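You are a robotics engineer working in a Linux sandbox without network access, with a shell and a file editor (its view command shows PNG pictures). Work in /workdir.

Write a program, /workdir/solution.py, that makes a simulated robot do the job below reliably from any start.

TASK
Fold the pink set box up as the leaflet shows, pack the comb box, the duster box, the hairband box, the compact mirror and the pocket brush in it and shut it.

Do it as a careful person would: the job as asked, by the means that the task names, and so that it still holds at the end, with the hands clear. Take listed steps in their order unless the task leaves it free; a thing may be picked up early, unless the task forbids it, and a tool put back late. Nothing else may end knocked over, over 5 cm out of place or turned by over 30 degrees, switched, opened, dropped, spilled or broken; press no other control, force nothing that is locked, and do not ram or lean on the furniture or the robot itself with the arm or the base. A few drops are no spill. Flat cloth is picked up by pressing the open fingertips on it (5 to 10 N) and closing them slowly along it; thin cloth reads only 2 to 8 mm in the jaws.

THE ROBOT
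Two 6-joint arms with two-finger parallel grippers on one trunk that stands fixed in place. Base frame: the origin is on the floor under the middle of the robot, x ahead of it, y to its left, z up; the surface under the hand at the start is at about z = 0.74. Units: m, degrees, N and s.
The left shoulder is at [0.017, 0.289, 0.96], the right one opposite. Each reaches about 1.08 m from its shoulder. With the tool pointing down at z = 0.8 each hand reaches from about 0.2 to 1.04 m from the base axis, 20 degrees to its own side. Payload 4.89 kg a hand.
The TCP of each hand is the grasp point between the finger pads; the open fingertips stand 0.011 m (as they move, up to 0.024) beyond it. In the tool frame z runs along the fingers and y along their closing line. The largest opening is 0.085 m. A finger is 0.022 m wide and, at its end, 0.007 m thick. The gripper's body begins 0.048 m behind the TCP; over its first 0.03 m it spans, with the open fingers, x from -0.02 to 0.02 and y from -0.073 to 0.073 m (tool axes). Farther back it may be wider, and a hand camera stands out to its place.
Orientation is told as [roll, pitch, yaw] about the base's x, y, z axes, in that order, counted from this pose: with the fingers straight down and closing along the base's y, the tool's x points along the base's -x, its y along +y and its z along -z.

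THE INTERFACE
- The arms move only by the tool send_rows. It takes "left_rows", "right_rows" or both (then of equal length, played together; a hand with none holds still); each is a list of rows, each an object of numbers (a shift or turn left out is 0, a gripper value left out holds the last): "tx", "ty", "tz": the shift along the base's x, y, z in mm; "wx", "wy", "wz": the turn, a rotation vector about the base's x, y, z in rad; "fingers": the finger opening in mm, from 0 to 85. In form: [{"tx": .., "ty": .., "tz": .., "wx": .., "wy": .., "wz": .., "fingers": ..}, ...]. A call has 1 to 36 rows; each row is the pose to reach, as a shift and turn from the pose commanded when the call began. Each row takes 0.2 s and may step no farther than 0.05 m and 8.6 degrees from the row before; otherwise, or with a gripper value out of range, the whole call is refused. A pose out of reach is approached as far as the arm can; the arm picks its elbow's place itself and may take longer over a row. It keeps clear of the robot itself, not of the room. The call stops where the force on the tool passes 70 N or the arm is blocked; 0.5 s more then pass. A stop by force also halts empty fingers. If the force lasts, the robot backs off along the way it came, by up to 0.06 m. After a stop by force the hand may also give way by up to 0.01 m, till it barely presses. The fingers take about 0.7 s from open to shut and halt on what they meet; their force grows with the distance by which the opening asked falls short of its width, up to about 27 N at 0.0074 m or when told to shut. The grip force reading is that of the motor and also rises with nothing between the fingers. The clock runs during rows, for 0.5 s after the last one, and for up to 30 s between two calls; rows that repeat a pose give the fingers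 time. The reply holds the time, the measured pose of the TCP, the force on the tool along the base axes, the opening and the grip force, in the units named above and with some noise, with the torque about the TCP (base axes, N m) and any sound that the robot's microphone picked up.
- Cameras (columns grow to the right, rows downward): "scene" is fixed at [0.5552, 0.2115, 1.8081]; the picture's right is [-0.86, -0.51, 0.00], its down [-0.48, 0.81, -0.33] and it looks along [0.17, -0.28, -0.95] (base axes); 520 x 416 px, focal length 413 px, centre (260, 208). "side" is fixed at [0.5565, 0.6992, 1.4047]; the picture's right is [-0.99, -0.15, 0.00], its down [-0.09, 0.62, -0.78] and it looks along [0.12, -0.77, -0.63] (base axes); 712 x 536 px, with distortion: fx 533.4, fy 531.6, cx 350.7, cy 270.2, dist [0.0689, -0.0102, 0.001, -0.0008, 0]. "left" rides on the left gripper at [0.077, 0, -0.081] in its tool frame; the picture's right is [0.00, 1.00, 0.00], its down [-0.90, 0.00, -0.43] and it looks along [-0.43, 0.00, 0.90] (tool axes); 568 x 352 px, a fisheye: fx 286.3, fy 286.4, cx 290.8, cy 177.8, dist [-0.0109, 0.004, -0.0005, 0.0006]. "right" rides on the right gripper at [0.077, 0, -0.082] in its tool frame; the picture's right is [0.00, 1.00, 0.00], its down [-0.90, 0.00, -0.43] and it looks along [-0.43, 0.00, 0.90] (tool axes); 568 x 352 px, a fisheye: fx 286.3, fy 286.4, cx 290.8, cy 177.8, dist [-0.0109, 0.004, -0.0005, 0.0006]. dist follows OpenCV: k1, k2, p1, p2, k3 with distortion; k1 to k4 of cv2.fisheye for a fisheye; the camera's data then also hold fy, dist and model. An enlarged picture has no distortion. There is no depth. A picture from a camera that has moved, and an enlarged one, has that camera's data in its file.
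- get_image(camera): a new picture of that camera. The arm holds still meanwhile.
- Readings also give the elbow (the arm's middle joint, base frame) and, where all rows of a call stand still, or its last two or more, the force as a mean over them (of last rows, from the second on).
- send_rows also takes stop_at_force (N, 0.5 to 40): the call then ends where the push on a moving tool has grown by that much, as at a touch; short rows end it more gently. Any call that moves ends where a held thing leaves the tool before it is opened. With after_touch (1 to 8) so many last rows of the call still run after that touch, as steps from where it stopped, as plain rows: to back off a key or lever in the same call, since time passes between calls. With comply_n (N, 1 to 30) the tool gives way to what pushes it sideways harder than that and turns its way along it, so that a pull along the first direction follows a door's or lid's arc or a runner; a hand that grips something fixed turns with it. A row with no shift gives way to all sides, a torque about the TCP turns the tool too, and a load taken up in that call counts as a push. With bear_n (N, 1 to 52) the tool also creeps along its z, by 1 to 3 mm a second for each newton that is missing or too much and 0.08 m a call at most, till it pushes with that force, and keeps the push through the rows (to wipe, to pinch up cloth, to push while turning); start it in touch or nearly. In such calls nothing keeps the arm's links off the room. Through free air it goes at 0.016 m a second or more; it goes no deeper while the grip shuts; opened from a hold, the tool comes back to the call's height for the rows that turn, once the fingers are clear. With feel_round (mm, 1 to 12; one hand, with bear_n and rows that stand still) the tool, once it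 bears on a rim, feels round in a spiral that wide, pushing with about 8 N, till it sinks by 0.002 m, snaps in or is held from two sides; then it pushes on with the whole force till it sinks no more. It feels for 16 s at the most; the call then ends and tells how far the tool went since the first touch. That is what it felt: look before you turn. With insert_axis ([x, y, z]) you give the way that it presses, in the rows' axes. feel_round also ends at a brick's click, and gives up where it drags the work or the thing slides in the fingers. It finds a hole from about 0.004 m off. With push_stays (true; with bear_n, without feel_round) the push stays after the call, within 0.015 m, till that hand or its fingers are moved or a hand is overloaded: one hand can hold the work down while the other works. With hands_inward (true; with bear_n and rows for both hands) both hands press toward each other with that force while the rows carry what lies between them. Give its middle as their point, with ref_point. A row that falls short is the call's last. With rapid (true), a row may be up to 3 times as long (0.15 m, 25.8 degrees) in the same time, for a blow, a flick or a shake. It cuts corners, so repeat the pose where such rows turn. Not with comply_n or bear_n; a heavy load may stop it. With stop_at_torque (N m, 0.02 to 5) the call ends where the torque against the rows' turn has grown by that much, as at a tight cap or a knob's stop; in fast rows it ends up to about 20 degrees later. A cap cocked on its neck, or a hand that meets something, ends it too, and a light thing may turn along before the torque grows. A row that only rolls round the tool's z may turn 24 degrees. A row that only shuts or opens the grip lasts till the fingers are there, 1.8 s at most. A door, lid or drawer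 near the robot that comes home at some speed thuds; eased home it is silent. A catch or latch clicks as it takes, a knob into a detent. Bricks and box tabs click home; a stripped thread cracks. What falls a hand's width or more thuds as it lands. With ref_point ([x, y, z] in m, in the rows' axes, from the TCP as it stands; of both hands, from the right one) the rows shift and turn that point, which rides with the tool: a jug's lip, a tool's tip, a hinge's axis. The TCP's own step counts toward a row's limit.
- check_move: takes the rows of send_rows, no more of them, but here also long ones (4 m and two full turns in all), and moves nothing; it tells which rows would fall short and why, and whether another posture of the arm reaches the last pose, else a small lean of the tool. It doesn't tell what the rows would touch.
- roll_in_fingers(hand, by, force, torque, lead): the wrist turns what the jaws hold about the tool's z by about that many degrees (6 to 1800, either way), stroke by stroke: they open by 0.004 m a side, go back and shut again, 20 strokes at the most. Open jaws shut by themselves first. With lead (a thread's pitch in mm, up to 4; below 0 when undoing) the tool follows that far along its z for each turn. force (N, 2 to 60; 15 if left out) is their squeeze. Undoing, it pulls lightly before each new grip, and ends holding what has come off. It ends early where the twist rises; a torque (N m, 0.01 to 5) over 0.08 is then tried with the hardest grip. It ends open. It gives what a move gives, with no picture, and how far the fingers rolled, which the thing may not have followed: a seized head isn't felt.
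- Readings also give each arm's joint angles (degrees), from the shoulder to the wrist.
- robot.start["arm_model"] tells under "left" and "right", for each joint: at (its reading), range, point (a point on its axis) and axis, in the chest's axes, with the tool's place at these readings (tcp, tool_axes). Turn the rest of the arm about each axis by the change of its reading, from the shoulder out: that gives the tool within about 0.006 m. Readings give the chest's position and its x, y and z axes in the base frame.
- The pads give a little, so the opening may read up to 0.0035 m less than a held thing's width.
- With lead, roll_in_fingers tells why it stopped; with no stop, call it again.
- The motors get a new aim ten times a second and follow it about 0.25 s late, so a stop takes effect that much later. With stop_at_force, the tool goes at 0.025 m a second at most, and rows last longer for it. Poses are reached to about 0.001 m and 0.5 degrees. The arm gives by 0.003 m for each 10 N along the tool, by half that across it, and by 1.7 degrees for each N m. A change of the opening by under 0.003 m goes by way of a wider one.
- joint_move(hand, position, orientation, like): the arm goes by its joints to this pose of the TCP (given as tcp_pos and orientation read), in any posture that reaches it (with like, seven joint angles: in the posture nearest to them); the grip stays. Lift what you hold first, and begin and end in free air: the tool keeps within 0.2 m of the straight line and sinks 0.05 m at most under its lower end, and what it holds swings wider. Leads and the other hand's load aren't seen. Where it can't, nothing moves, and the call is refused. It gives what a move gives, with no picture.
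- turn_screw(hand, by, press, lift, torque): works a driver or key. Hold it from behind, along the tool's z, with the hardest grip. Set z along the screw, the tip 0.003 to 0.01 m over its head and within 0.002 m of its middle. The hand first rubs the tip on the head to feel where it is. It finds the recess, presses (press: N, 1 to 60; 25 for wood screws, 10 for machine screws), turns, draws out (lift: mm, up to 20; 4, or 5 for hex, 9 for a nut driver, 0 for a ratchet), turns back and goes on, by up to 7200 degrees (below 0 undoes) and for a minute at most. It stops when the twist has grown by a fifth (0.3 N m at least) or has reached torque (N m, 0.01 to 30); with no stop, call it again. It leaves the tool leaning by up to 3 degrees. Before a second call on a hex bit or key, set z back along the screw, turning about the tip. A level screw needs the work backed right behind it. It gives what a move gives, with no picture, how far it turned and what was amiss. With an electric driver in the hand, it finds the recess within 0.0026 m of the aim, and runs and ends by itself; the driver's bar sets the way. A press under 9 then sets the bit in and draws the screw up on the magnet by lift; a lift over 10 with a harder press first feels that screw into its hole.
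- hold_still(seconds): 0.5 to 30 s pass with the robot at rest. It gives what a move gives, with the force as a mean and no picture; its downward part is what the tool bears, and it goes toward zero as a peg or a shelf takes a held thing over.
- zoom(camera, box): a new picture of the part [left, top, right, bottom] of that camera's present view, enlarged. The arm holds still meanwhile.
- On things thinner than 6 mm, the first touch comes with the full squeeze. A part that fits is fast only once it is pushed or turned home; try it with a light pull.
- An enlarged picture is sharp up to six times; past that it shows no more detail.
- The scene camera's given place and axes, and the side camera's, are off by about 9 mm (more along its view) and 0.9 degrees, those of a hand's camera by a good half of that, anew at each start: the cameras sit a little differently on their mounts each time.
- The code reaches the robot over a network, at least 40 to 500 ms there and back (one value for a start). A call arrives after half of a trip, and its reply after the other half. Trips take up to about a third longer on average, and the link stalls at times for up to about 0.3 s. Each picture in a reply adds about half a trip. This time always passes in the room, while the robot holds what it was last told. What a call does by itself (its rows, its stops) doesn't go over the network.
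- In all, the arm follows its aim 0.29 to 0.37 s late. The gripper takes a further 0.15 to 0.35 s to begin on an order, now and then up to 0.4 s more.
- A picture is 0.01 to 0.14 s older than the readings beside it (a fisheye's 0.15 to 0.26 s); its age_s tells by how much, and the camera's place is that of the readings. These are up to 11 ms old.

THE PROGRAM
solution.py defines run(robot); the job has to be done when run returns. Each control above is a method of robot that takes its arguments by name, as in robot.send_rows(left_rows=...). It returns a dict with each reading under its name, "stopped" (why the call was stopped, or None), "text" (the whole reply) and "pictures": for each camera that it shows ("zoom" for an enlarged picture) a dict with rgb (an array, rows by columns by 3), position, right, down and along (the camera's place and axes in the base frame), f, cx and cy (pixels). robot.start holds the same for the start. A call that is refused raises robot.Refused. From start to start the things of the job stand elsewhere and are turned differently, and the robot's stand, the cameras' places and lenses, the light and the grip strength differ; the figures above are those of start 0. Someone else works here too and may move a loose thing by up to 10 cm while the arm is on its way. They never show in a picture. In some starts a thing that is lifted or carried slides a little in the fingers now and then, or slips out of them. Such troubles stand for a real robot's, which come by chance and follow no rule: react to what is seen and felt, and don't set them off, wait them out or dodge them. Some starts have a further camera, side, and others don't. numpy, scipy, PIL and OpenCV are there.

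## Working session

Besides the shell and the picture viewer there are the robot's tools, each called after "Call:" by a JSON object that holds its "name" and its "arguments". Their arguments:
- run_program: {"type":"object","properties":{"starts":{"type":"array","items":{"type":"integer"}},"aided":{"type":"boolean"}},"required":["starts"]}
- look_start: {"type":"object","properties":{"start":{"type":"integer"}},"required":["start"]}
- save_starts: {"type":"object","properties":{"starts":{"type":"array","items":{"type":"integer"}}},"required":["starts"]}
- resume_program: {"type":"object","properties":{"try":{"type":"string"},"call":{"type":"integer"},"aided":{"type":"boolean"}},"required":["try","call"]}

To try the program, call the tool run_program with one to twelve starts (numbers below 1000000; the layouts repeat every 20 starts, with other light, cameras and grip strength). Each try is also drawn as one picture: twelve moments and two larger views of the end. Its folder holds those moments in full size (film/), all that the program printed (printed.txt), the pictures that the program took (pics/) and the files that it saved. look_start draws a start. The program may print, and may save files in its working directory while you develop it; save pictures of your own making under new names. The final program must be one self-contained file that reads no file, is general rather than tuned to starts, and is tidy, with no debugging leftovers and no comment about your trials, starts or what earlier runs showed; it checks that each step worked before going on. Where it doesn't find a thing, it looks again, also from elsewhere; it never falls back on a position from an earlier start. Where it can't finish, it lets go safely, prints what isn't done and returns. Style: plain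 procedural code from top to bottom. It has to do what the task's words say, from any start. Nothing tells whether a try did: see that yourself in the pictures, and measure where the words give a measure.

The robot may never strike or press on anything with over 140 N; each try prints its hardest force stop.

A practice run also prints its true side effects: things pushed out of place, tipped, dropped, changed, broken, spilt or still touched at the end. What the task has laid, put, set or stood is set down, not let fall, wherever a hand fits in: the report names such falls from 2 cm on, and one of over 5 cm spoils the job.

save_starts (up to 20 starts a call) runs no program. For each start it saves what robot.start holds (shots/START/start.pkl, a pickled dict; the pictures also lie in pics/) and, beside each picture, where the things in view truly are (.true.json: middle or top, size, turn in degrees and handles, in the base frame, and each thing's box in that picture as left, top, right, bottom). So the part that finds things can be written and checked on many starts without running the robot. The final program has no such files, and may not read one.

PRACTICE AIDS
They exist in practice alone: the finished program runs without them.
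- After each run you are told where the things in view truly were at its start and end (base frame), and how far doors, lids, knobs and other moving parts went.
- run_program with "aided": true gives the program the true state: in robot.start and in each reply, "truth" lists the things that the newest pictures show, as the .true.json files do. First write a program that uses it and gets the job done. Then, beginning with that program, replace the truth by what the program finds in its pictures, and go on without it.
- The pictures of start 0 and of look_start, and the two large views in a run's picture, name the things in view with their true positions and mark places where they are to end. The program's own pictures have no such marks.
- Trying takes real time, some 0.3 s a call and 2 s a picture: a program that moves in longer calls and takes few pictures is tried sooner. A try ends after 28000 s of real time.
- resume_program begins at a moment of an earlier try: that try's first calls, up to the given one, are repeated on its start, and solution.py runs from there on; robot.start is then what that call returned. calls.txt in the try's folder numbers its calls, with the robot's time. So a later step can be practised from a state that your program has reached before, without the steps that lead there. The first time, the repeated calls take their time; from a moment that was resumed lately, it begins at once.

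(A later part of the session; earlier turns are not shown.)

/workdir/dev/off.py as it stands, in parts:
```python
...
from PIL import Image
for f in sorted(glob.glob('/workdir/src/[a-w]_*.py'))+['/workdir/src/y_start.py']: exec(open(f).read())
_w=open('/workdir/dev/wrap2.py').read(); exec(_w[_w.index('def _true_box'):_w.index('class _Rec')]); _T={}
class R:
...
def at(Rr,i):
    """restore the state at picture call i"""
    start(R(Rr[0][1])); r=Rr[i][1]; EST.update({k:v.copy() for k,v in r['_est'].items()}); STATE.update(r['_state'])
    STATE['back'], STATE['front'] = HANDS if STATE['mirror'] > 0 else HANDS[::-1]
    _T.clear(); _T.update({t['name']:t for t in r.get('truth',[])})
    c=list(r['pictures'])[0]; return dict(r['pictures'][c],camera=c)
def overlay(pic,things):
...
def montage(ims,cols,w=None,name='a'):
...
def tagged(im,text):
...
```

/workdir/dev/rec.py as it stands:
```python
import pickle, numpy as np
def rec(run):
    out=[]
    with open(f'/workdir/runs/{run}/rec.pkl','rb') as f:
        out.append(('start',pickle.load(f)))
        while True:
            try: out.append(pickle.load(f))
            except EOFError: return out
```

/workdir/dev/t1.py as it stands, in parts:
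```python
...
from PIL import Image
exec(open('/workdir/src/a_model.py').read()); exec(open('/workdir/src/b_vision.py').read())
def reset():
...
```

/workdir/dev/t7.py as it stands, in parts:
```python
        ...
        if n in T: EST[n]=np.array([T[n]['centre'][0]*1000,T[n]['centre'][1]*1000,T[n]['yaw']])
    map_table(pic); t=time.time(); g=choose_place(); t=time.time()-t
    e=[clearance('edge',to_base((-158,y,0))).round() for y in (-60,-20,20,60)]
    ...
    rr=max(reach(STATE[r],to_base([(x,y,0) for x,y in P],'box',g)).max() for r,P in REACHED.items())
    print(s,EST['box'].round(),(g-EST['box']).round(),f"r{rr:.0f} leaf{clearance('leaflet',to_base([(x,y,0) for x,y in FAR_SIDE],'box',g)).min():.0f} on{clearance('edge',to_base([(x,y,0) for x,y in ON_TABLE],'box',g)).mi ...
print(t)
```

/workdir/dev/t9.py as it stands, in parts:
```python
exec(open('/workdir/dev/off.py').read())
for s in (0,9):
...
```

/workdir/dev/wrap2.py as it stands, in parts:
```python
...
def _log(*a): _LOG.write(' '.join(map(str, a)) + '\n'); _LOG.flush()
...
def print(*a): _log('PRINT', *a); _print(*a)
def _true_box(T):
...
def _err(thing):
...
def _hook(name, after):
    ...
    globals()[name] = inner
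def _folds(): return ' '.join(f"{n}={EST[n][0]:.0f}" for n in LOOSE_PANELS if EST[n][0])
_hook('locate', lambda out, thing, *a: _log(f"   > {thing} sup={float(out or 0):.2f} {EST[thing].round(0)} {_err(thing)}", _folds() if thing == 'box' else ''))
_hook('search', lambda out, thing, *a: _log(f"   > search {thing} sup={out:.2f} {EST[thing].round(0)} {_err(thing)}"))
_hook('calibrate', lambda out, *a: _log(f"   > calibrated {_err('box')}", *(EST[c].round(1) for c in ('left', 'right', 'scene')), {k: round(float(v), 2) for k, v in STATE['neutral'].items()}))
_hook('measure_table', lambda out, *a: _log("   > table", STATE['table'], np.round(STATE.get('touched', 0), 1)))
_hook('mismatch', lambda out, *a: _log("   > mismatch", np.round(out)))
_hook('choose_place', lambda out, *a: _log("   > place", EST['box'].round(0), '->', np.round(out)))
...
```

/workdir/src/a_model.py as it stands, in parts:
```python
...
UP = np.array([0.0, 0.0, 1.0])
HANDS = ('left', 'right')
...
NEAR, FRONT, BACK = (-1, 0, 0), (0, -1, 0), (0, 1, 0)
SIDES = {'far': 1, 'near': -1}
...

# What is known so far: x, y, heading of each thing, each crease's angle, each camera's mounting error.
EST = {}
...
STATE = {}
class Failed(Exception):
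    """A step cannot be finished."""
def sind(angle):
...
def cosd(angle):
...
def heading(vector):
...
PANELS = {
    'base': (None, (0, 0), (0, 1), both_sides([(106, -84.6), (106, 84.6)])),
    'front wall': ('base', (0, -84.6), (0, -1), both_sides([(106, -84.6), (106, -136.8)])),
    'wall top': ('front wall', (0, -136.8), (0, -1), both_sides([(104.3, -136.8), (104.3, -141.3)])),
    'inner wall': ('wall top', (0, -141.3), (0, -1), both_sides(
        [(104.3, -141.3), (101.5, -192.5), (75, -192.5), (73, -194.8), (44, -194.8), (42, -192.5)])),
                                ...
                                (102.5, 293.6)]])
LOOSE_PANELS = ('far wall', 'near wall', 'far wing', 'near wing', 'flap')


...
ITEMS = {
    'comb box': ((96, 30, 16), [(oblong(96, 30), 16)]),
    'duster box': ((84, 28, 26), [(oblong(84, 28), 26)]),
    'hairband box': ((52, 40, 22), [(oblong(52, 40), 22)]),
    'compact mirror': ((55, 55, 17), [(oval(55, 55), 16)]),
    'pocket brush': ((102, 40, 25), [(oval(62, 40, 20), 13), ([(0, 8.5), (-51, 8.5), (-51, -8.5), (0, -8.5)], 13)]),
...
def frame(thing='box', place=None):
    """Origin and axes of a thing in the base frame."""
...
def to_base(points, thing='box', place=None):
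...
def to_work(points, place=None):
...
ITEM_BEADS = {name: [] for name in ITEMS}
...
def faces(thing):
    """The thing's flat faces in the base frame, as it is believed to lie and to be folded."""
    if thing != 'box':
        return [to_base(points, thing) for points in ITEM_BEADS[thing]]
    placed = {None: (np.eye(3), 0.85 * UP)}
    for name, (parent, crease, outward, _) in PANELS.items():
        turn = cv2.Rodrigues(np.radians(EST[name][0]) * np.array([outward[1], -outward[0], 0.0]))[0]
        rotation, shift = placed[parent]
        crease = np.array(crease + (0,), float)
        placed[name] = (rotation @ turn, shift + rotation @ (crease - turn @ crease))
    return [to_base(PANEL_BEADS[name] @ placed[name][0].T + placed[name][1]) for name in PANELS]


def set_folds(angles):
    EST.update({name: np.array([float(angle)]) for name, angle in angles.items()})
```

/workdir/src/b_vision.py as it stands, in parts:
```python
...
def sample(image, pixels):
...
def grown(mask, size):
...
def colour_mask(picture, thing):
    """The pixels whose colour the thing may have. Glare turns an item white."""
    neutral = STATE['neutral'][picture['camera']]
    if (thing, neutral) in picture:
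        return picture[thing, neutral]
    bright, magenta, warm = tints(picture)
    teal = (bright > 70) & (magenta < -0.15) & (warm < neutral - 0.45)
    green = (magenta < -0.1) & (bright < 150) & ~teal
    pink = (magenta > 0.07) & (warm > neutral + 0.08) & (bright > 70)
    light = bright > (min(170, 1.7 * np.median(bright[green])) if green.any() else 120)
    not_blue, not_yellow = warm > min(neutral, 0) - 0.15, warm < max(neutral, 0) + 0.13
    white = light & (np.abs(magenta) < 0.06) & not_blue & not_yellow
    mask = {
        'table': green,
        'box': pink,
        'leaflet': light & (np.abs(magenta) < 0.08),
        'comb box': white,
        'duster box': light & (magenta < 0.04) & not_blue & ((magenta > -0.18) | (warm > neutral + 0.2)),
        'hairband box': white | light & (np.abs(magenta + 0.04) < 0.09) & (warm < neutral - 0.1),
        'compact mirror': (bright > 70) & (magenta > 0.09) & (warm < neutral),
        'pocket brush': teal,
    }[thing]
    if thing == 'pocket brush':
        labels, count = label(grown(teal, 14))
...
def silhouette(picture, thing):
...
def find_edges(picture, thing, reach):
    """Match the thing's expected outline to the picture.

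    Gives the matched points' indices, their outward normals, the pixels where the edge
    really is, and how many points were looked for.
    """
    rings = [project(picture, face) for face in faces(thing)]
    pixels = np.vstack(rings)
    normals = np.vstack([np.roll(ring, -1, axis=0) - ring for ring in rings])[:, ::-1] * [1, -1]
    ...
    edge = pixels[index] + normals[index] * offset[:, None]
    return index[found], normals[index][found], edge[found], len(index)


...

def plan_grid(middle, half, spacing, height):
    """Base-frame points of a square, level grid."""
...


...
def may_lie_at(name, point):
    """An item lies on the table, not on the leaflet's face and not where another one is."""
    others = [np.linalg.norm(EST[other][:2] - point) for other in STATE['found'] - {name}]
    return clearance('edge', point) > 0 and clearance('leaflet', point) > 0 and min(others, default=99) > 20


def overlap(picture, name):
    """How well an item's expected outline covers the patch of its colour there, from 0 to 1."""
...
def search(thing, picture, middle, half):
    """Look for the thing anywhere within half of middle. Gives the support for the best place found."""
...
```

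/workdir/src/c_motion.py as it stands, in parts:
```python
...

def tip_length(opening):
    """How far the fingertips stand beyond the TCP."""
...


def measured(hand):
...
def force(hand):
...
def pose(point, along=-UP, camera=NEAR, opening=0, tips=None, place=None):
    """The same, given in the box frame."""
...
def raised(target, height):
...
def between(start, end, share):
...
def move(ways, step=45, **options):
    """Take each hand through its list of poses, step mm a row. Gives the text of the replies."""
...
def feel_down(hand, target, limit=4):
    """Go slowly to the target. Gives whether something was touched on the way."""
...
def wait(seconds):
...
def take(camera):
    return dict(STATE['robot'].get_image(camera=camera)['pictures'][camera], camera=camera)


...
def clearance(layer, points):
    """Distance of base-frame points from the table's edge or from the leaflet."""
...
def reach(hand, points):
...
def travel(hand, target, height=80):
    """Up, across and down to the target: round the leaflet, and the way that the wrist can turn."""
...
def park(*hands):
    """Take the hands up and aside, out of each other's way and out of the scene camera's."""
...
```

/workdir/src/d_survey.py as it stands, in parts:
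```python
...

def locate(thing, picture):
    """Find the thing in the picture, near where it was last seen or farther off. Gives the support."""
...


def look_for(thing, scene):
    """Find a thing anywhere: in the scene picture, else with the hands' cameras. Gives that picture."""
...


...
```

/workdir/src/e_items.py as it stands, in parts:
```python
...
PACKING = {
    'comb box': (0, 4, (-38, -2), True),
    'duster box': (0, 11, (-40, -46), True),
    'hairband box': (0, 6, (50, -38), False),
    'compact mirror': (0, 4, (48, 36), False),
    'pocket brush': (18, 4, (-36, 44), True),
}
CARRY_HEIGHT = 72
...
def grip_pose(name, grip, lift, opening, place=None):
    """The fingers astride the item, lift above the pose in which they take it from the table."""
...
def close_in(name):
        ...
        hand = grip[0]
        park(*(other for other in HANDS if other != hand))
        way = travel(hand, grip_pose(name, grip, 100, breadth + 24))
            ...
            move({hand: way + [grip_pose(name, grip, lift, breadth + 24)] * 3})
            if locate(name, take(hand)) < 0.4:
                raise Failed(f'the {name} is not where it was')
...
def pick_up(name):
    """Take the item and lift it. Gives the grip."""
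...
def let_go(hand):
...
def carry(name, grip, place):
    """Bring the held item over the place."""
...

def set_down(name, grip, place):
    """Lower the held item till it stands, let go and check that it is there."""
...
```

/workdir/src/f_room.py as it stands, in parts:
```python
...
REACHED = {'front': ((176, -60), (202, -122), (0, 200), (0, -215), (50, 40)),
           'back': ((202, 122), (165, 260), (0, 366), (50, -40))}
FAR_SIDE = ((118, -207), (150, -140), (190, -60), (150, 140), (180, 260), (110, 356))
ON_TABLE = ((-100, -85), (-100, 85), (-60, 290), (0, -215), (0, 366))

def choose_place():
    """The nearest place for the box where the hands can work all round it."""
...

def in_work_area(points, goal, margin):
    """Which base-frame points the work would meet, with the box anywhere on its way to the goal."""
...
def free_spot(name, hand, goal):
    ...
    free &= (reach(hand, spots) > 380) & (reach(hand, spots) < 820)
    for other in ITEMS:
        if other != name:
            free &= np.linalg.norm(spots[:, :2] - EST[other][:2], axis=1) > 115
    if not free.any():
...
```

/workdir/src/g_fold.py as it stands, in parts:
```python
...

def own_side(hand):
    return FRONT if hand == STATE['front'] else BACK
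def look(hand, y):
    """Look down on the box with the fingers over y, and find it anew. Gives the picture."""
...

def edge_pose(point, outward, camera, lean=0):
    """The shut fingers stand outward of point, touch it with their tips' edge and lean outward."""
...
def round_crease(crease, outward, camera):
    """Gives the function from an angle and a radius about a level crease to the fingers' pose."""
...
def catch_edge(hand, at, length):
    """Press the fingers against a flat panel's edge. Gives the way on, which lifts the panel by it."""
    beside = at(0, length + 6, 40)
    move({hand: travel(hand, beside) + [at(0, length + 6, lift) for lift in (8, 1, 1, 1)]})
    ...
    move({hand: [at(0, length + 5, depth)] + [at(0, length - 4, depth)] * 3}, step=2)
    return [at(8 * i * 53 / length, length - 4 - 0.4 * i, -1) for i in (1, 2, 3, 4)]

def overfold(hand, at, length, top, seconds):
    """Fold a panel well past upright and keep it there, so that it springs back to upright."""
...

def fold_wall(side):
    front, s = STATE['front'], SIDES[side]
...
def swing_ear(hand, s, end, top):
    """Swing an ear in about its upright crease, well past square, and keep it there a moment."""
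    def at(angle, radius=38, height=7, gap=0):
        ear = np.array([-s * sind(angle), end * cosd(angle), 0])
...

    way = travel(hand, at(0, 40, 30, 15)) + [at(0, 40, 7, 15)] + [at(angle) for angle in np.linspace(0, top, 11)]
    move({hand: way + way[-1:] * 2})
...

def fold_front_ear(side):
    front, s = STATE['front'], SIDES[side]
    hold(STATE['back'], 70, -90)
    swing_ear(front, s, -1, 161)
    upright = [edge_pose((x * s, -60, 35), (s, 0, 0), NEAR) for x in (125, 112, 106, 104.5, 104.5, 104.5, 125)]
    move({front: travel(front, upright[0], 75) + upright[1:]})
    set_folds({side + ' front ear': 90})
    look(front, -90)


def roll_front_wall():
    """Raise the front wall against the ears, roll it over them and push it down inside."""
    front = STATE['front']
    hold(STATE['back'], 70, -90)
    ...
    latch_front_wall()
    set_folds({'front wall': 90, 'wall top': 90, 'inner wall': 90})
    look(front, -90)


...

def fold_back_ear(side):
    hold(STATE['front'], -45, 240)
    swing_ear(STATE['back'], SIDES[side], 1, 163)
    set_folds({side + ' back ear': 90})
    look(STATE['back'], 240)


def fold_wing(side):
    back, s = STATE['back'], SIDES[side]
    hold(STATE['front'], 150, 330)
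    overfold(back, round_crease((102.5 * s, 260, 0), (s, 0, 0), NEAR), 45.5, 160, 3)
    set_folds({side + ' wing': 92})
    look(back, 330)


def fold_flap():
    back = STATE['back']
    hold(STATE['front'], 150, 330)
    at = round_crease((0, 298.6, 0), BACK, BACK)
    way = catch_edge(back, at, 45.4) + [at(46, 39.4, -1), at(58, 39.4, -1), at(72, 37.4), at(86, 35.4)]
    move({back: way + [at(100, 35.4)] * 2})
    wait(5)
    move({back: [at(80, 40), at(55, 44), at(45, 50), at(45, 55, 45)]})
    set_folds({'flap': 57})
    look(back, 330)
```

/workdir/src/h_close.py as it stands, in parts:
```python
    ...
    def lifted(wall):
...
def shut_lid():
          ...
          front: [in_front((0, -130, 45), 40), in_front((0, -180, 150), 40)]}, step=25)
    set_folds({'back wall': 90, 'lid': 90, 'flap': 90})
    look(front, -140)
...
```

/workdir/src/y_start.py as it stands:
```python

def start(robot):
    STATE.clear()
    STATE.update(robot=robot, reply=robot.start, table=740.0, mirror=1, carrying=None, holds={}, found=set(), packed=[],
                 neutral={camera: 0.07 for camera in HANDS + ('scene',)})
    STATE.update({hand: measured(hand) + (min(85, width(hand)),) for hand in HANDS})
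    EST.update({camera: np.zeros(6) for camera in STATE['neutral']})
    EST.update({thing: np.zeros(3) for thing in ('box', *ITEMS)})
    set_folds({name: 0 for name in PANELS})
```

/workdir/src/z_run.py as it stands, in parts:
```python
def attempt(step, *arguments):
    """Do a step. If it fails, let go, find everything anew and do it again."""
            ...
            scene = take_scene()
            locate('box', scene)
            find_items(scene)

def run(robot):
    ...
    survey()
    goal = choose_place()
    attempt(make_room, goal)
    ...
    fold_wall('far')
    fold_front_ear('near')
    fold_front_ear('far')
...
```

```bash
cd /workdir; python3 - <<'E'
def sub(p,old,new):
    s=open(p).read(); assert s.count(old)==1,(p,old,s.count(old)); open(p,'w').write(s.replace(old,new))
p='src/a_model.py'
sub(p,"LOOSE_PANELS = ('far wall', 'near wall', 'far wing', 'near wing', 'flap')\n","")
sub(p,"return [to_base(points, thing) for points in ITEM_BEADS[thing]]","return [to_base(points + UP * EST['lift'], thing) for points in ITEM_BEADS[thing]]")
sub(p,"# What is known so far: x, y, heading of each thing, each crease's angle, each camera's mounting error.","# What is known so far: x, y and heading of each thing, each crease's angle, each camera's mounting\n# error, and how high the item that is being looked at is lifted.")
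p='src/y_start.py'
sub(p,"    set_folds(","    EST['lift'] = np.zeros(1)\n    set_folds(")
p='src/b_vision.py'
sub(p,"green = (magenta < -0.1) & (bright < 150) & ~teal","green = (magenta < -0.1) & (bright > 22) & (bright < 150) & ~teal")
sub(p,"pink = (magenta > 0.07) & (warm > neutral + 0.08) & (bright > 70)","""pink = (magenta > 0.07) & (warm > neutral + 0.08) & (bright > 70)
    pink |= (magenta > 0.13) & (warm > neutral + 0.15) & (bright > 40) | (magenta > 0.02) & (bright > 245)""")
sub(p,"        'box': pink,\n","        'box': pink | light & grown(pink, 6) & (magenta > -0.06),\n")
sub(p,"""    really is, and how many points were looked for.""","""    really is, and how many points were looked for, leaving out those that something hides.""")
sub(p,"""    return index[found], normals[index][found], edge[found], len(index)""","""    plain = sample(mask | colour_mask(picture, 'table'), probes[:, 2 * reach:2 * reach + 7:3]).min(axis=1) > 0.5
    return index[found], normals[index][found], edge[found], (found | plain).sum()""")
sub(p,"def plan_grid(",'''def mismatch(picture):
    """How many pixels show card where none is expected, or the table where card is expected."""
    drawn = silhouette(picture, 'box') > 0
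    return (colour_mask(picture, 'box') & ~drawn).sum() + (colour_mask(picture, 'table') & drawn).sum()


def plan_grid(''')
p='src/d_survey.py'
s=open(p).read(); old=s[s.index("def locate("):s.index("def look_for(")]
sub(p,old,'''def locate_box(picture, *loose):
    """Find the box near where it was last seen, with the angles of the loose panels. Gives whether it is there."""
    before = dict(EST)
    for spread, reaches in ((5, (12, 8, 5, 3, 3)), (20, (40, 30, 20, 12, 8, 5, 3, 3))):
        if fit('box', [picture], {'box': (spread, spread, spread / 4), **{name: (8,) for name in loose}}, reaches) > 0.5:
            return True
        EST.update(before)
    return False


def locate_item(name, picture):
    """Find an item where it was last seen or farther off. Gives how well it fits the picture."""
    before = EST[name]
    fit(name, [picture], {name: (8, 8, 10)}, (10, 7, 5, 3, 3))
    support = overlap(picture, name)
    if support < 0.8:
        EST[name] = before
        support = search(name, picture, before, 180)
    return support


''')
p='src/c_motion.py'
sub(p,"""    return dict(STATE['robot'].get_image(camera=camera)['pictures'][camera], camera=camera)
""","""    \"\"\"A picture. A hand hangs free for it, which also shows how far it is off the pose commanded.\"\"\"
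    if camera in HANDS:
        STATE[camera] = between(STATE[camera], measured(camera) + STATE[camera][2:], 0.5)
    return dict(STATE['robot'].get_image(camera=camera)['pictures'][camera], camera=camera)
""")
p='dev/wrap2.py'
s=open(p).read(); old=s[s.index("def _folds()"):s.index("_hook('search'")]
sub(p,old,'''_sup = [0]
_hook('fit', lambda out, *a: _sup.__setitem__(0, out))
_hook('locate_box', lambda out, pic, *loose: _log(f"   > box {out} sup={_sup[0]:.2f} {EST['box'].round(0)} {_err('box')}", *(f"{n}={EST[n][0]:.0f}" for n in loose)))
_hook('locate_item', lambda out, thing, *a: _log(f"   > {thing} sup={float(out or 0):.2f} {EST[thing].round(0)} {_err(thing)}"))
''')
sub(p,"""_hook('mismatch', lambda out, *a: _log("   > mismatch", np.round(out)))""","""_hook('seen_angle', lambda out, pic, name, *a: _log("   > seen", name, np.round(out)))
_hook('slide_in_fingers', lambda out, name, *a: _log("   > slide", np.round(out, 1), _err(name)))""")
p='dev/off.py'
sub(p,"EST.update({k:v.copy() for k,v in r['_est'].items()});","EST.update({k:v.copy() for k,v in r['_est'].items()});")
E
cat > dev/t11.py <<'E'
exec(open('/workdir/dev/off.py').read())
_f=fit
def fit(*a,**k):
    global sup; sup=_f(*a,**k); return sup
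for s in sys.argv[1:]:
    Rr=rec(s); L=open(f'runs/{s}/log.txt').read(); out=[]
    for m in re.finditer(r'\[(\d+)\] (look|pack|set_down) pic (\w+)',L):
        i=int(m.group(1)); pic=at(Rr,i); tb=_true_box(_T)
        if tb is None or (m.group(2)=='set_down' and EST['flap'][0]==0): continue
        EST['box']=tb+[2,-2,0.5]
        ears=[n for n in PANELS if 'ear' in n and EST[n][0]==0 and EST[n.split()[0]+' wall'][0]>0]
        for n in ears: EST[n]=np.array([-13.0])
        ok=locate_box(pic,*ears); out.append(f"{i}{m.group(2)[0]}:{sup:.2f}{_err('box')[4:]}"+''.join(f"[{EST[n][0]:.0f}]" for n in ears if 'front' in n))
    print(s,*out)
E
python3 dev/t11.py 035_start{0,9,19,7,1,17}
```

```text
035_start0 38l:0.99(-0.5,0.3,0.01) 46l:0.77(-0.1,0.6,0.03)[-12] 54l:0.96(-0.1,0.2,0.10)[-11] 56l:0.97(-0.2,0.3,0.08)[-11] 64l:0.80(-0.6,-0.0,0.07)[-11][-11] 70l:0.93(-0.0,-0.4,-0.06)[-10] 76l:0.94(-0.7,-0.2,-0.18) 95l:0.71(0.7,-1.5,-0.13) 97l:0.96(-1.2,0.3,0.10) 103l:0.99(-1.4,0.4,0.03) 108l:0.97(-1.0,1.0,0.10) 110l:0.95(-0.9,0.7,0.06) 118l:0.97(-1.0,0.7,0.06) 125l:0.98(-1.2,0.3,-0.02) 132l:0.99(-1.1,1.2,0.06) 142p:0.89(-0.6,-1.3,0.32) 147s:0.74(-0.9,-1.4,0.31) 156p:0.93(-0.7,-1.5,0.24) 161s:0.82(-1.1,-1.3,0.30) 170p:0.72(-1.1,-0.8,0.16) 175s:0.97(-1.4,-0.5,0.11) 185p:0.91(-1.2,-1.2,0.23) 190s:0.92(-0.4,-1.2,0.10) 199p:0.86(-1.7,-1.5,0.50) 204s:0.93(-1.0,-1.2,0.29) 206l:0.95(-0.6,0.9,0.18) 230l:0.74(0.6,-2.2,0.03) 232l:0.45(2.0,2.0,0.50)
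035_start9 51l:0.99(0.3,-0.4,-0.04) 59l:0.80(0.3,-0.6,-0.06)[-11] 67l:0.94(0.2,-0.8,-0.02)[-10] 69l:0.93(0.1,-0.5,-0.02)[-10] 77l:0.76(-0.2,-0.8,-0.05)[-11][-10] 83l:0.93(0.4,-0.7,-0.06)[-9] 89l:0.90(-0.5,-0.9,-0.13) 108l:0.71(-1.2,-2.3,-0.02) 110l:0.68(0.3,0.2,-0.10) 116l:0.77(-0.3,-0.3,0.12) 121l:0.77(-0.2,0.1,0.22) 123l:0.60(0.2,-0.1,0.16) 131l:0.59(-0.3,0.2,0.00) 138l:0.61(0.2,0.3,0.01) 145l:0.63(0.4,2.5,-0.00) 159p:0.90(-1.0,-1.2,-0.03) 164s:0.91(-0.6,-1.4,0.14) 173p:0.88(-0.4,-1.5,0.24) 178s:0.86(-1.0,-1.7,0.16) 187p:0.61(-1.8,-0.7,-0.04) 192s:0.78(2.2,-0.8,-0.03) 202p:0.89(2.6,-0.8,-0.55) 207s:0.74(3.5,-1.1,-0.39) 216p:0.91(-0.0,-1.6,0.15) 221s:0.83(-0.1,-1.8,0.16) 223l:0.60(2.1,2.5,0.08) 247l:0.71(3.6,-2.3,-0.54)
035_start19 51l:1.00(0.6,0.1,-0.32) 59l:0.80(0.4,0.1,-0.20)[-11] 67l:0.96(0.7,0.4,-0.23)[-10] 69l:0.95(1.0,0.4,-0.23)[-10] 77l:0.75(1.1,0.2,-0.24)[-10][-11] 83l:0.91(1.2,0.1,-0.30)[-8] 89l:0.95(0.5,0.0,-0.34) 108l:0.68(1.8,-0.8,-0.21) 110l:0.93(-0.0,-0.1,-0.12) 116l:0.95(-0.3,-0.5,-0.16) 121l:0.94(-0.5,-0.5,-0.16) 123l:0.93(0.6,-0.2,-0.29) 131l:0.94(0.6,-0.3,-0.15)
035_start7 51l:1.00(0.7,-0.5,-0.23) 59l:0.94(0.9,-0.7,-0.22)[-17] 67l:0.95(0.6,-0.7,-0.12)[-17] 69l:0.95(0.8,-0.6,-0.13)[-17] 77l:0.90(0.2,-0.4,-0.34)[-27][-17]
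035_start1 38l:0.99(0.1,1.9,0.04)
035_start17 65l:0.99(0.1,0.0,-0.07) 73l:0.80(0.6,-0.0,0.02)[-12] 81l:0.94(0.7,0.4,-0.07)[-11]
```

```bash
cd /workdir; cat > dev/t12.py <<'E'
exec(open('/workdir/dev/off.py').read())
ims=[]
for a in sys.argv[2:]:
    r,i=a.split(':'); pic=at(rec(r),int(i)); tb=_true_box(_T)
    if tb is not None: EST['box']=tb
    locate_box(pic); im=pic['rgb'].copy(); m=colour_mask(pic,'box'); g=colour_mask(pic,'table'); d=silhouette(pic,'box')>0
    im[m&~d]=(255,0,0); im[g&d]=(0,255,0); im[~m&~g&d]=im[~m&~g&d]//2+np.array([0,0,120],np.uint8)
    ims.append(tagged(im,a))
montage(ims,int(sys.argv[1]))
E
python3 dev/t12.py 2 035_start9:{131,192} 035_start0:{95,232}
```

```text
(no output)
```

View /workdir/dev/a.png

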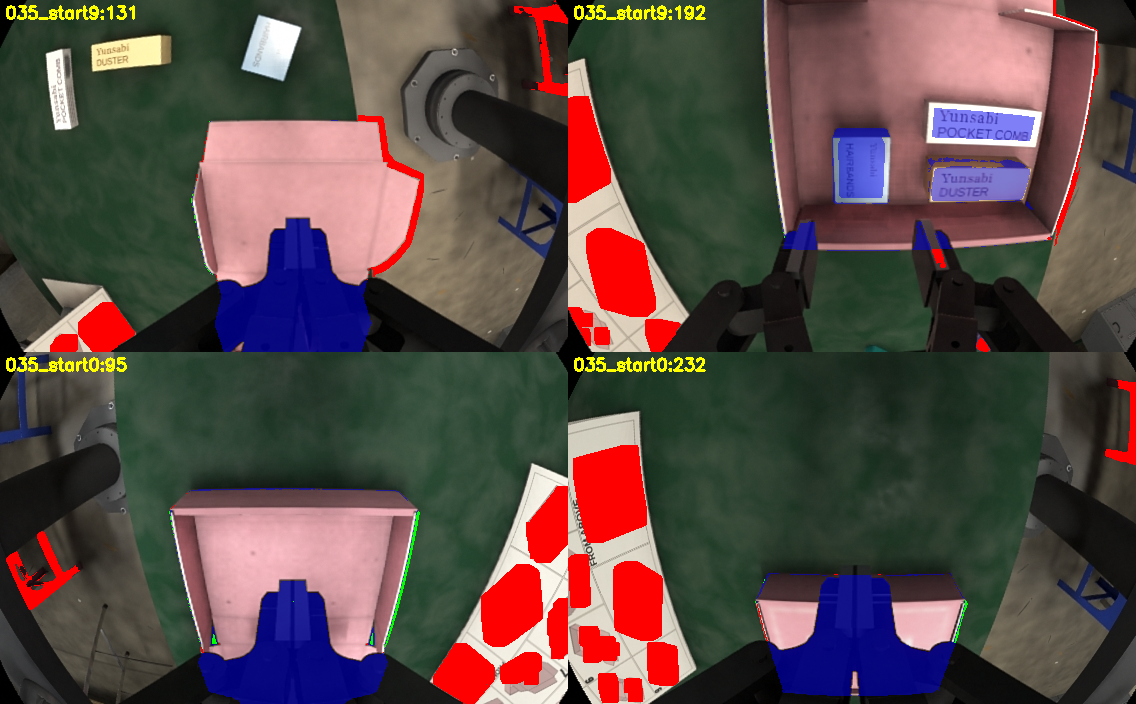

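```bash
cd /workdir; python3 - <<'E'
def sub(p,old,new):
    s=open(p).read(); assert s.count(old)==1,(p,old,s.count(old)); open(p,'w').write(s.replace(old,new))
def cut(p,a,b,new):
    s=open(p).read(); i=s.index(a); j=s.index(b,i) if b else len(s); open(p,'w').write(s[:i]+new+s[j:])
p='src/b_vision.py'
sub(p,"        'box': pink | light & grown(pink, 6) & (magenta > -0.06),\n","        'box': pink | thin & grown(pink, 6) & (magenta > -0.06),\n")
sub(p,"    mask = {\n","    thin = cv2.morphologyEx(picture['rgb'][..., 1], cv2.MORPH_TOPHAT, np.ones((11, 11))) > 35\n    mask = {\n")
sub(p,"Glare turns an item white.","Glare turns an item white; the card's cut edges are thin and white.")

p='src/e_items.py'
sub(p,"'pocket brush': (18, 4, (-36, 44), True)","'pocket brush': (18, 4, (-42, 44), True)")
sub(p,"locate(name, take(hand)) < 0.4","locate_item(name, take(hand)) < 0.4")
cut(p,"def set_down(",None,'''def slide_in_fingers(name, picture, place):
    """How far the held item, which should hang over the place, has slid along the fingers' pads."""
    EST.update({name: np.array(place), 'lift': np.array([float(CARRY_HEIGHT)])})
    support = fit(name, [picture], {name: (10, 10, 2), 'lift': (3,)}, (36, 24, 16, 10, 7, 5, 3, 3))
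    EST['lift'] = np.zeros(1)
    axis = frame(name, place)[1][:, 0]
    return axis * (axis[:2] @ (EST[name] - place)[:2]) * (support > 0.3)


def set_down(name, grip, place):
    """Lower the held item till it stands and let go. Gives a picture of it."""
    hand, breadth = grip[0], ITEMS[name][0][1]
    move({hand: [grip_pose(name, grip, CARRY_HEIGHT, breadth - 14, place)] * 2})
    feel_down(hand, grip_pose(name, grip, -4, breadth - 14, place), 3)
    let_go(hand)
    EST[name] = np.array(place)
    move({hand: [raised(STATE[hand], 60)] + [raised(STATE[hand], 100)] * 3}, step=25)
    return take(hand)


def pack(name):
    grip = pick_up(name)
    hand, end, _ = grip
    _, _, spot, lengthwise = PACKING[name]
    camera = NEAR if lengthwise else own_side(hand)

    def slot():
        return np.append(to_base((*spot, 0))[:2], heading(end * frame()[1] @ camera))

    carry(name, grip, slot())
    picture = take(hand)
    slide = slide_in_fingers(name, picture, slot())
    if not locate_box(picture):
        raise Failed('the box is not where it was')
    picture = set_down(name, grip, slot() - slide)
    if locate_item(name, picture) < 0.5 or np.abs(to_work(np.vstack(faces(name)))[:, :2] / (104, 81)).max() > 1:
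        raise Failed(f'the {name} does not lie in the box')
    STATE['packed'].append(name)

''')
p='src/c_motion.py'
sub(p,"def tip_length(",'''def other(hand):
    return HANDS[hand == 'left']


def own_side(hand):
    return FRONT if hand == STATE['front'] else BACK


def tip_length(''')
p='src/e_items.py'
sub(p,"park(*(other for other in HANDS if other != hand))","park(other(hand))")
p='src/b_vision.py'
sub(p,"others = [np.linalg.norm(EST[other][:2] - point) for other in STATE['found'] - {name}]","others = [np.linalg.norm(EST[item][:2] - point) for item in STATE['found'] - {name}]")
p='src/f_room.py'
sub(p,"""    for other in ITEMS:
        if other != name:
            free &= np.linalg.norm(spots[:, :2] - EST[other][:2], axis=1) > 115""","""    for item in ITEMS.keys() - {name}:
        free &= np.linalg.norm(spots[:, :2] - EST[item][:2], axis=1) > 115""")
sub(p,"if locate(name,","if locate_item(name,")
cut(p,"def choose_place(","def in_work_area",'''def choose_first_wall():
    """The side wall and the hand that can work where the blank lies now.

    A finger cannot get at an edge of the card that lies just along the table's edge.
    """
    def amiss(choice):
        side, hand = choice
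        rim, finger = (to_base((x * SIDES[side], 60 * own_side(hand)[1], 0)) for x in (158, 182))
        return np.clip([20 - abs(clearance('edge', rim)), reach(hand, finger) - 905, 25 - clearance('leaflet', finger)],
                       0, None).sum()

    return min(((side, STATE[role]) for side in ('near', 'far') for role in ('front', 'back')), key=amiss)


def choose_place(first_side):
    """The nearest place for the box where the hands can work all round it."""
    now, square = EST['box'], 90 * STATE['mirror']
    near_rims = [(-148, 260)] + [(-158, -60)] * (first_side == 'far')
    shifts = plan_grid((0, 0), 300, 5, 0).reshape(-1, 1, 3) * [1, 1, 0]
    best, best_place = np.inf, now
    for angle in np.append(square + np.arange(-12, 13, 3), np.clip(now[2], square - 15, square + 15)):
        def spots(points, share=1):
            place = (now[0], now[1], now[2] + share * (angle - now[2]))
            return to_base([(x, y, 0) for x, y in points], 'box', place) + share * shifts

        amiss = [reach(STATE[role], spots(points)) - 885 for role, points in REACHED.items()]
        amiss += [30 - clearance('leaflet', spots(FAR_SIDE)), 10 - clearance('edge', spots(ON_TABLE)),
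                  np.minimum(20, clearance('leaflet', spots(FAR_SIDE, 0))) - clearance('leaflet', spots(FAR_SIDE, 0.4)),
                  22 - np.abs(clearance('edge', spots(near_rims)))]
        effort = np.linalg.norm(shifts[:, 0], axis=1) + 2 * abs(angle - now[2])
        cost = effort + 50 * (effort > 0) + 10 * np.hstack(amiss).clip(0).sum(axis=1)
        if cost.min() < best:
            best, best_place = cost.min(), np.append(now[:2] + shifts[cost.argmin(), 0, :2], angle)
    return best_place


''')

p='src/g_fold.py'
cut(p,"def own_side(","def edge_pose",'''def look(hand, y, *loose):
    """Look down on the box with the fingers over y, and find it anew. Gives the picture."""
    view = pose((0, y, 170), camera=own_side(hand))
    STATE['holds'].pop(hand, None)
    move({hand: travel(hand, view) + [view] * 2})
    picture = take(hand)
    if not locate_box(picture, *loose):
        raise Failed('the box is not where it was')
    return picture


def seen_angle(picture, name, angles):
    """Of these angles, the one at which the panel agrees best with the picture."""
    def misses(angle):
        set_folds({name: angle})
        return mismatch(picture)

    set_folds({name: min(angles, key=misses)})
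    return EST[name][0]


def check_fold(hand, y, name, least, *loose):
    """Look whether the panel stands at least that far up."""
    picture = look(hand, y)
    seen_angle(picture, name, range(0, 111, 5))
    locate_box(picture, name, *loose)
    if EST[name][0] < least:
        raise Failed(f'the {name} stands at only {EST[name][0]:.0f} degrees')


def check_ear(hand, y, name, before):
    """Look whether the ear has gone in, or still stands out where it did before."""
    picture = look(hand, y, name.split()[0] + ' wall')
    if seen_angle(picture, name, (90, before, 0)) < 90:
        raise Failed(f'the {name} still stands out')


def hold(hand, y, look_y):
    """Pin the card to the table at y with one hand, while the other one looks on from look_y."""
    if STATE['holds'].get(hand) == y:
        return
    look(other(hand), look_y)
    camera = own_side(hand)
    spots = [pose((0, y, z), (0, -0.2 * camera[1], -1), camera) for z in (20, 8, 1, -5, -5, -5)]
    move({hand: travel(hand, spots[0]) + spots[1:]})
    if not 6 < force(hand)[2] < 35:
        raise Failed('the fingers do not bear on the card as they should')
    STATE['holds'][hand] = y


''')
cut(p,"    beside = at(0, length + 6, 40)","    return [at(8","""    move({hand: travel(hand, at(0, length + 6, 40)) + [at(0, length + 6, lift) for lift in (8, 1, 1, -2.5)]})
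    move({hand: [at(0, length - 4, -3)] * 3}, step=2)
""")
cut(p,"def fold_wall(","    def at(angle, radius=38",'''def fold_wall(side, hand):
    s, end = SIDES[side], own_side(hand)[1]
    ears = (side + ' front ear', side + ' back ear')
    hold(other(hand), -70 * end, 90 * end)
    overfold(hand, round_crease((106 * s, 60 * end, 0), (s, 0, 0), NEAR), 52.3, 153, 6)
    set_folds({side + ' wall': 88, ears[0]: -12, ears[1]: -12})
    check_fold(hand, 90 * end, side + ' wall', 80, *ears)


def drag_box(side, hand, goal):
    """Slide the blank to the goal by a wall that stands."""
    def astride(height, opening, place=None):
        return pose((106 * SIDES[side], 0, height), camera=own_side(hand), opening=opening, tips=0, place=place)

    park(other(hand))
    look(hand, 90 * own_side(hand)[1])
    move({hand: travel(hand, astride(62, 50)) + [astride(62, 50)] * 2})
    if feel_down(hand, astride(28, 50)):
        raise Failed('the fingers do not get astride the wall')
    move({hand: [astride(28, 0)] * 2})
    move({hand: [astride(28, 0, place) for place in np.linspace(EST['box'], goal, 6)] + [astride(28, 0, goal)] * 2}, step=15)
    EST['box'] = goal.copy()
    move({hand: [astride(28, 30)] * 2})
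    look(hand, 90 * own_side(hand)[1])
    if np.abs((EST['box'] - goal) / (8, 8, 3)).max() > 1:
        raise Failed('the blank did not come along')


def swing_ear(hand, s, end, begin, top):
    """Swing an ear in about its upright crease, well past square, and keep it there a moment."""
''')
sub(p,"    way = travel(hand, at(0, 40, 30, 15)) + [at(0, 40, 7, 15)] + [at(angle) for angle in np.linspace(0, top, 11)]",
"    begin = min(0, begin + 10)\n    way = travel(hand, at(begin, 40, 30, 15)) + [at(begin, 40, 7, 15)] + [at(angle) for angle in np.linspace(begin, top, 11)]")
cut(p,"def fold_front_ear(","def roll_front_wall",'''def fold_front_ear(side):
    """Swing the ear in, then set its wall upright again."""
    front, s, name = STATE['front'], SIDES[side], side + ' front ear'
    hold(STATE['back'], 70, -90)
    before = EST[name][0]
    swing_ear(front, s, -1, before, 161)
    upright = [edge_pose((x * s, -60, 35), (s, 0, 0), NEAR) for x in (125, 112, 106, 104.5, 104.5, 104.5, 125)]
    move({front: travel(front, upright[0], 75) + upright[1:]})
    set_folds({name: 90})
    check_ear(front, -90, name, before)


''')
sub(p,"""    set_folds({'front wall': 90, 'wall top': 90, 'inner wall': 90})
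    look(front, -90)
""","""    set_folds({name: 89.5 for name in ('front wall', 'wall top', 'inner wall', 'near wall', 'far wall')})
    check_fold(front, -90, 'front wall', 80)
    set_folds({'front wall': 89.5})
""")
cut(p,"def fold_back_ear(",None,'''def fold_back_ear(side):
    back, name = STATE['back'], side + ' back ear'
    hold(STATE['front'], -45, 120)
    before = EST[name][0]
    swing_ear(back, SIDES[side], 1, before, 163)
    set_folds({name: 90})
    check_ear(back, 120, name, before)


def fold_wing(side):
    back, s = STATE['back'], SIDES[side]
    hold(STATE['front'], 150, 290)
    overfold(back, round_crease((102.5 * s, 260, 0), (s, 0, 0), NEAR), 45.5, 160, 3)
    set_folds({side + ' wing': 92})
    check_fold(back, 290, side + ' wing', 87)


def fold_flap():
    back = STATE['back']
    hold(STATE['front'], 150, 290)
    at = round_crease((0, 298.6, 0), BACK, BACK)
    way = catch_edge(back, at, 45.4) + [at(46, 39.4, -1), at(58, 39.4, -1), at(72, 37.4), at(86, 35.4)]
    move({back: way + [at(100, 35.4)] * 2})
    wait(5)
    move({back: [at(80, 40), at(55, 44), at(45, 50), at(45, 55, 45)]})
    set_folds({'flap': 57})
    check_fold(back, 290, 'flap', 40)

''')
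p='src/h_close.py'
sub(p,"look(back, 330)","look(back, 290)")
cut(p,"    set_folds({'back wall': 90",None,"""    set_folds({'back wall': 88, 'lid': 94, 'flap': 86})
    look(front, -90)
    park(front)
    view = edge_pose((0, 140, 90), BACK, BACK, 35)
    move({back: travel(back, view) + [view] * 2})
    take(back)

""")
p='src/z_run.py'
sub(p,"            locate('box', scene)\n","            locate_box(scene)\n")
cut(p,"    goal = choose_place()","    fold_front_ear('near')","""    side, hand = choose_first_wall()
    goal = choose_place(side)
    attempt(make_room, goal)
    park(*HANDS)
    stays = np.allclose(goal, EST['box'])
    attempt(fold_wall, side, hand)
    if not stays:
        attempt(drag_box, side, hand, goal)
    attempt(fold_wall, 'far' if side == 'near' else 'near', STATE['front'])
""")
E
dev/mk2.sh z_run; sed -i 's/g=choose_place()/fw=choose_first_wall(); g=choose_place(fw[0])/; s/print(s,EST/print(s,fw[0],"F" if fw[1]==STATE["front"] else "B",EST/' dev/t7.py; python3 dev/t7.py | cut -c1-70;  python3 dev/t11.py 035_start9
cat > dev/t13.py <<'E'
exec(open('/workdir/dev/off.py').read())
_f=fit
def fit(*a,**k):
    global sup; sup=_f(*a,**k); return sup
for s in sys.argv[1:]:
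    Rr=rec(s); L=open(f'runs/{s}/log.txt').read()
    for m in re.finditer(r'\[(\d+)\] (pack) pic (\w+)',L):
        i=int(m.group(1)); h=m.group(3); pic=at(Rr,i); STATE['reply']=Rr[i-1][1]; p,A=measured(h); T=dict(_T)
        n=min((n for n in ITEMS if n in T),key=lambda n:np.linalg.norm(np.array(T[n]['centre'])*1000-p))
        tr=np.array(T[n]['centre'])*1000; yaw=T[n]['yaw'] if n!='compact mirror' else heading(A[:,0]); o=[]
        if n=='pocket brush' and (p-tr)@[cosd(yaw),sind(yaw),0]<0: yaw+=180
        ax=np.array([cosd(yaw),sind(yaw),0])
        for d in (0,8,-8,16,-16):
            pl=np.append((tr-d*ax)[:2],yaw); sl=slide_in_fingers(n,pic,pl); o.append(f"{sl@ax-d:.1f}({sup:.2f})")
        print(s,i,n,*o)
E
python3 dev/t13.py 035_start{0,9}
```

```text
0 near F [ 710.   -4. -118.] [-20.   5.  28.] r884 leaf75 on90 edge 99
1 near F [612. -14. -93.] [-60.   0.   0.] r795 leaf30 on102 edge 117.
2 near B [545. -58. -99.] [0. 0. 0.] r813 leaf98 on38 edge 1.0 -8.0 -1
3 near F [669. -48.  82.] [-20.   0.   8.] r863 leaf32 on154 edge 109.
4 near F [ 636. -210.  100.] [-25.  20.   0.] r882 leaf60 on103 edge 9
5 near F [ 707. -225.  113.] [-65.  60.  -8.] r885 leaf124 on14 edge 9
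6 near F [ 652.   89. -120.] [-15.   0.  15.] r846 leaf60 on59 edge 10
7 near F [619. -37. -69.] [-15.   0.  -6.] r882 leaf33 on91 edge 55.0 
8 near F [ 571.  -67. -107.] [0. 0. 2.] r849 leaf60 on43 edge 42.0 30.
9 near F [ 782.  119. -103.] [-95. -10.   0.] r884 leaf119 on19 edge 9
10 near F [ 690. -173.  104.] [-30.  30.   0.] r884 leaf71 on35 edge 6
11 near F [ 679.  159. -108.] [-10. -25.   6.] r885 leaf53 on105 edge 
12 near F [ 742.   52. -103.] [-55.  20.   4.] r884 leaf98 on30 edge 5
13 near B [ 645.   51. -115.] [-5. -5. 28.] r864 leaf28 on11 edge 1.0 
14 near F [641. -34. -99.] [10.  0.  3.] r879 leaf84 on10 edge -57.0 -
15 near F [ 581.   11. -126.] [ 0.  0. 21.] r823 leaf47 on53 edge 95.0
16 near F [634. -65. -85.] [-35.  -5.   0.] r885 leaf30 on103 edge 82.
17 near F [ 723. -200.  104.] [-60.  60.   0.] r884 leaf103 on41 edge 
18 near F [ 688.  -38. -119.] [-25.   5.  26.] r882 leaf34 on114 edge 
19 near F [ 637.   -7. -109.] [-110.  -55.    7.] r800 leaf31 on13 edg
0.263092041015625
035_start9 51l:0.99(0.3,-0.4,-0.04) 59l:0.80(0.3,-0.6,-0.07)[-11] 67l:0.97(0.2,-0.8,-0.02)[-10] 69l:0.97(0.1,-0.6,-0.02)[-10] 77l:0.79(-0.2,-0.9,-0.05)[-11][-10] 83l:0.94(0.4,-0.7,-0.05)[-9] 89l:0.91(-0.5,-0.9,-0.13) 108l:0.70(-1.2,-2.3,-0.01) 110l:0.96(0.2,0.2,-0.08) 116l:0.97(-0.3,-0.3,0.09) 121l:0.97(-0.2,0.0,0.21) 123l:0.97(0.1,-0.1,0.14) 131l:0.95(-0.2,0.2,-0.03) 138l:0.95(0.3,0.3,-0.04) 145l:0.96(0.5,2.5,-0.06) 159p:0.90(-1.0,-1.2,-0.03) 164s:0.91(-0.6,-1.4,0.15) 173p:0.88(-0.4,-1.5,0.24) 178s:0.87(-1.0,-1.7,0.17) 187p:0.61(3.3,-0.8,0.11) 192s:0.87(2.2,-0.8,-0.01) 202p:0.87(2.6,-0.8,-0.56) 207s:0.75(3.5,-1.1,-0.39) 216p:0.91(-0.0,-1.6,0.15) 221s:0.83(-0.1,-1.8,0.16) 223l:0.87(1.6,2.4,-0.11) 247l:0.70(3.7,-2.3,-0.54)
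035_start0 142 comb box -1.0(0.85) -1.0(0.85) -1.0(0.85) -1.0(0.85) 21.4(0.80)
035_start0 156 duster box -0.2(0.79) -0.2(0.79) -0.2(0.79) -0.2(0.79) 27.1(0.75)
035_start0 170 hairband box 10.7(0.36) 12.2(0.44) 10.9(0.36) -3.4(0.78) 13.7(0.37)
035_start0 185 compact mirror -2.4(0.85) -2.4(0.85) -2.3(0.85) -2.4(0.85) -2.3(0.86)
035_start0 199 pocket brush 1.6(0.54) 1.6(0.53) 1.6(0.53) -4.0(0.49) 1.6(0.53)
035_start9 159 comb box -0.8(0.88) -0.8(0.90) -0.7(0.88) -0.8(0.90) 20.7(0.73)
035_start9 173 duster box 0.2(0.77) 0.2(0.77) 0.2(0.77) 0.1(0.77) 26.3(0.62)
035_start9 187 hairband box -0.3(0.74) -1.2(0.83) 0.2(0.75) -1.6(0.79) 16.0(0.18)
035_start9 202 compact mirror -1.0(0.80) -1.0(0.80) -1.0(0.82) -1.0(0.81) -1.0(0.82)
035_start9 216 pocket brush 4.8(0.45) 4.7(0.45) 5.1(0.46) 4.3(0.45) 5.2(0.44)
```

```bash
cd /workdir; cat > dev/t14.py <<'E'
exec(open('/workdir/dev/off.py').read())
ims=[]
for a in sys.argv[1:]:
    s,i=a.split(':'); i=int(i); Rr=rec(s); pic=at(Rr,i); h=pic['camera']; STATE['reply']=Rr[i-1][1]; p,A=measured(h); T=dict(_T)
    n=min((n for n in ITEMS if n in T),key=lambda n:np.linalg.norm(np.array(T[n]['centre'])*1000-p))
    tr=np.array(T[n]['centre'])*1000; yaw=T[n]['yaw']
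    if n=='pocket brush' and (p-tr)@[cosd(yaw),sind(yaw),0]<0: yaw+=180
    EST[n]=np.append(tr[:2],yaw); EST['lift']=np.array([max(0,tr[2]-740-ITEMS[n][0][2]/2)])
    im=overlay(pic,[n]); cs=cv2.findContours(colour_mask(pic,n).astype(np.uint8),cv2.RETR_LIST,cv2.CHAIN_APPROX_NONE)[0]; cv2.drawContours(im,cs,-1,(255,255,0),1)
    ims.append(tagged(im,a))
montage(ims,2)
E
python3 dev/t14.py 035_start0:{170,199} 035_start9:{216,212}
```

```text
Traceback (most recent call last):
  File "/workdir/dev/t14.py", line 4, in <module>
    s,i=a.split(':'); i=int(i); Rr=rec(s); pic=at(Rr,i); h=pic['camera']; STATE['reply']=Rr[i-1][1]; p,A=measured(h); T=dict(_T)
                                               ~~^^^^^^
  File "<string>", line 17, in at
KeyError: '_est'
```

View /workdir/dev/a.png

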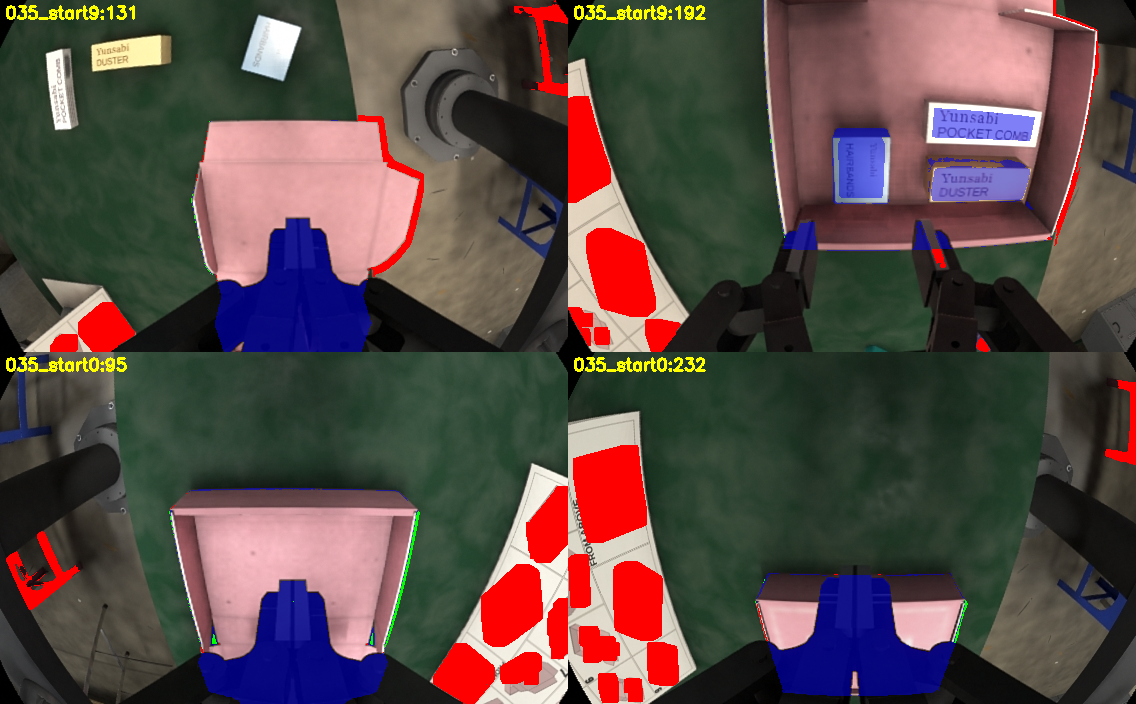

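```bash
cd /workdir; n=$(grep 'close_in pic' runs/035_start9/log.txt | tail -1 | sed 's/\[//; s/\].*//'); python3 dev/t14.py 035_start0:{170,199} 035_start9:{216,$n} && echo ok
```

```text
ok
```

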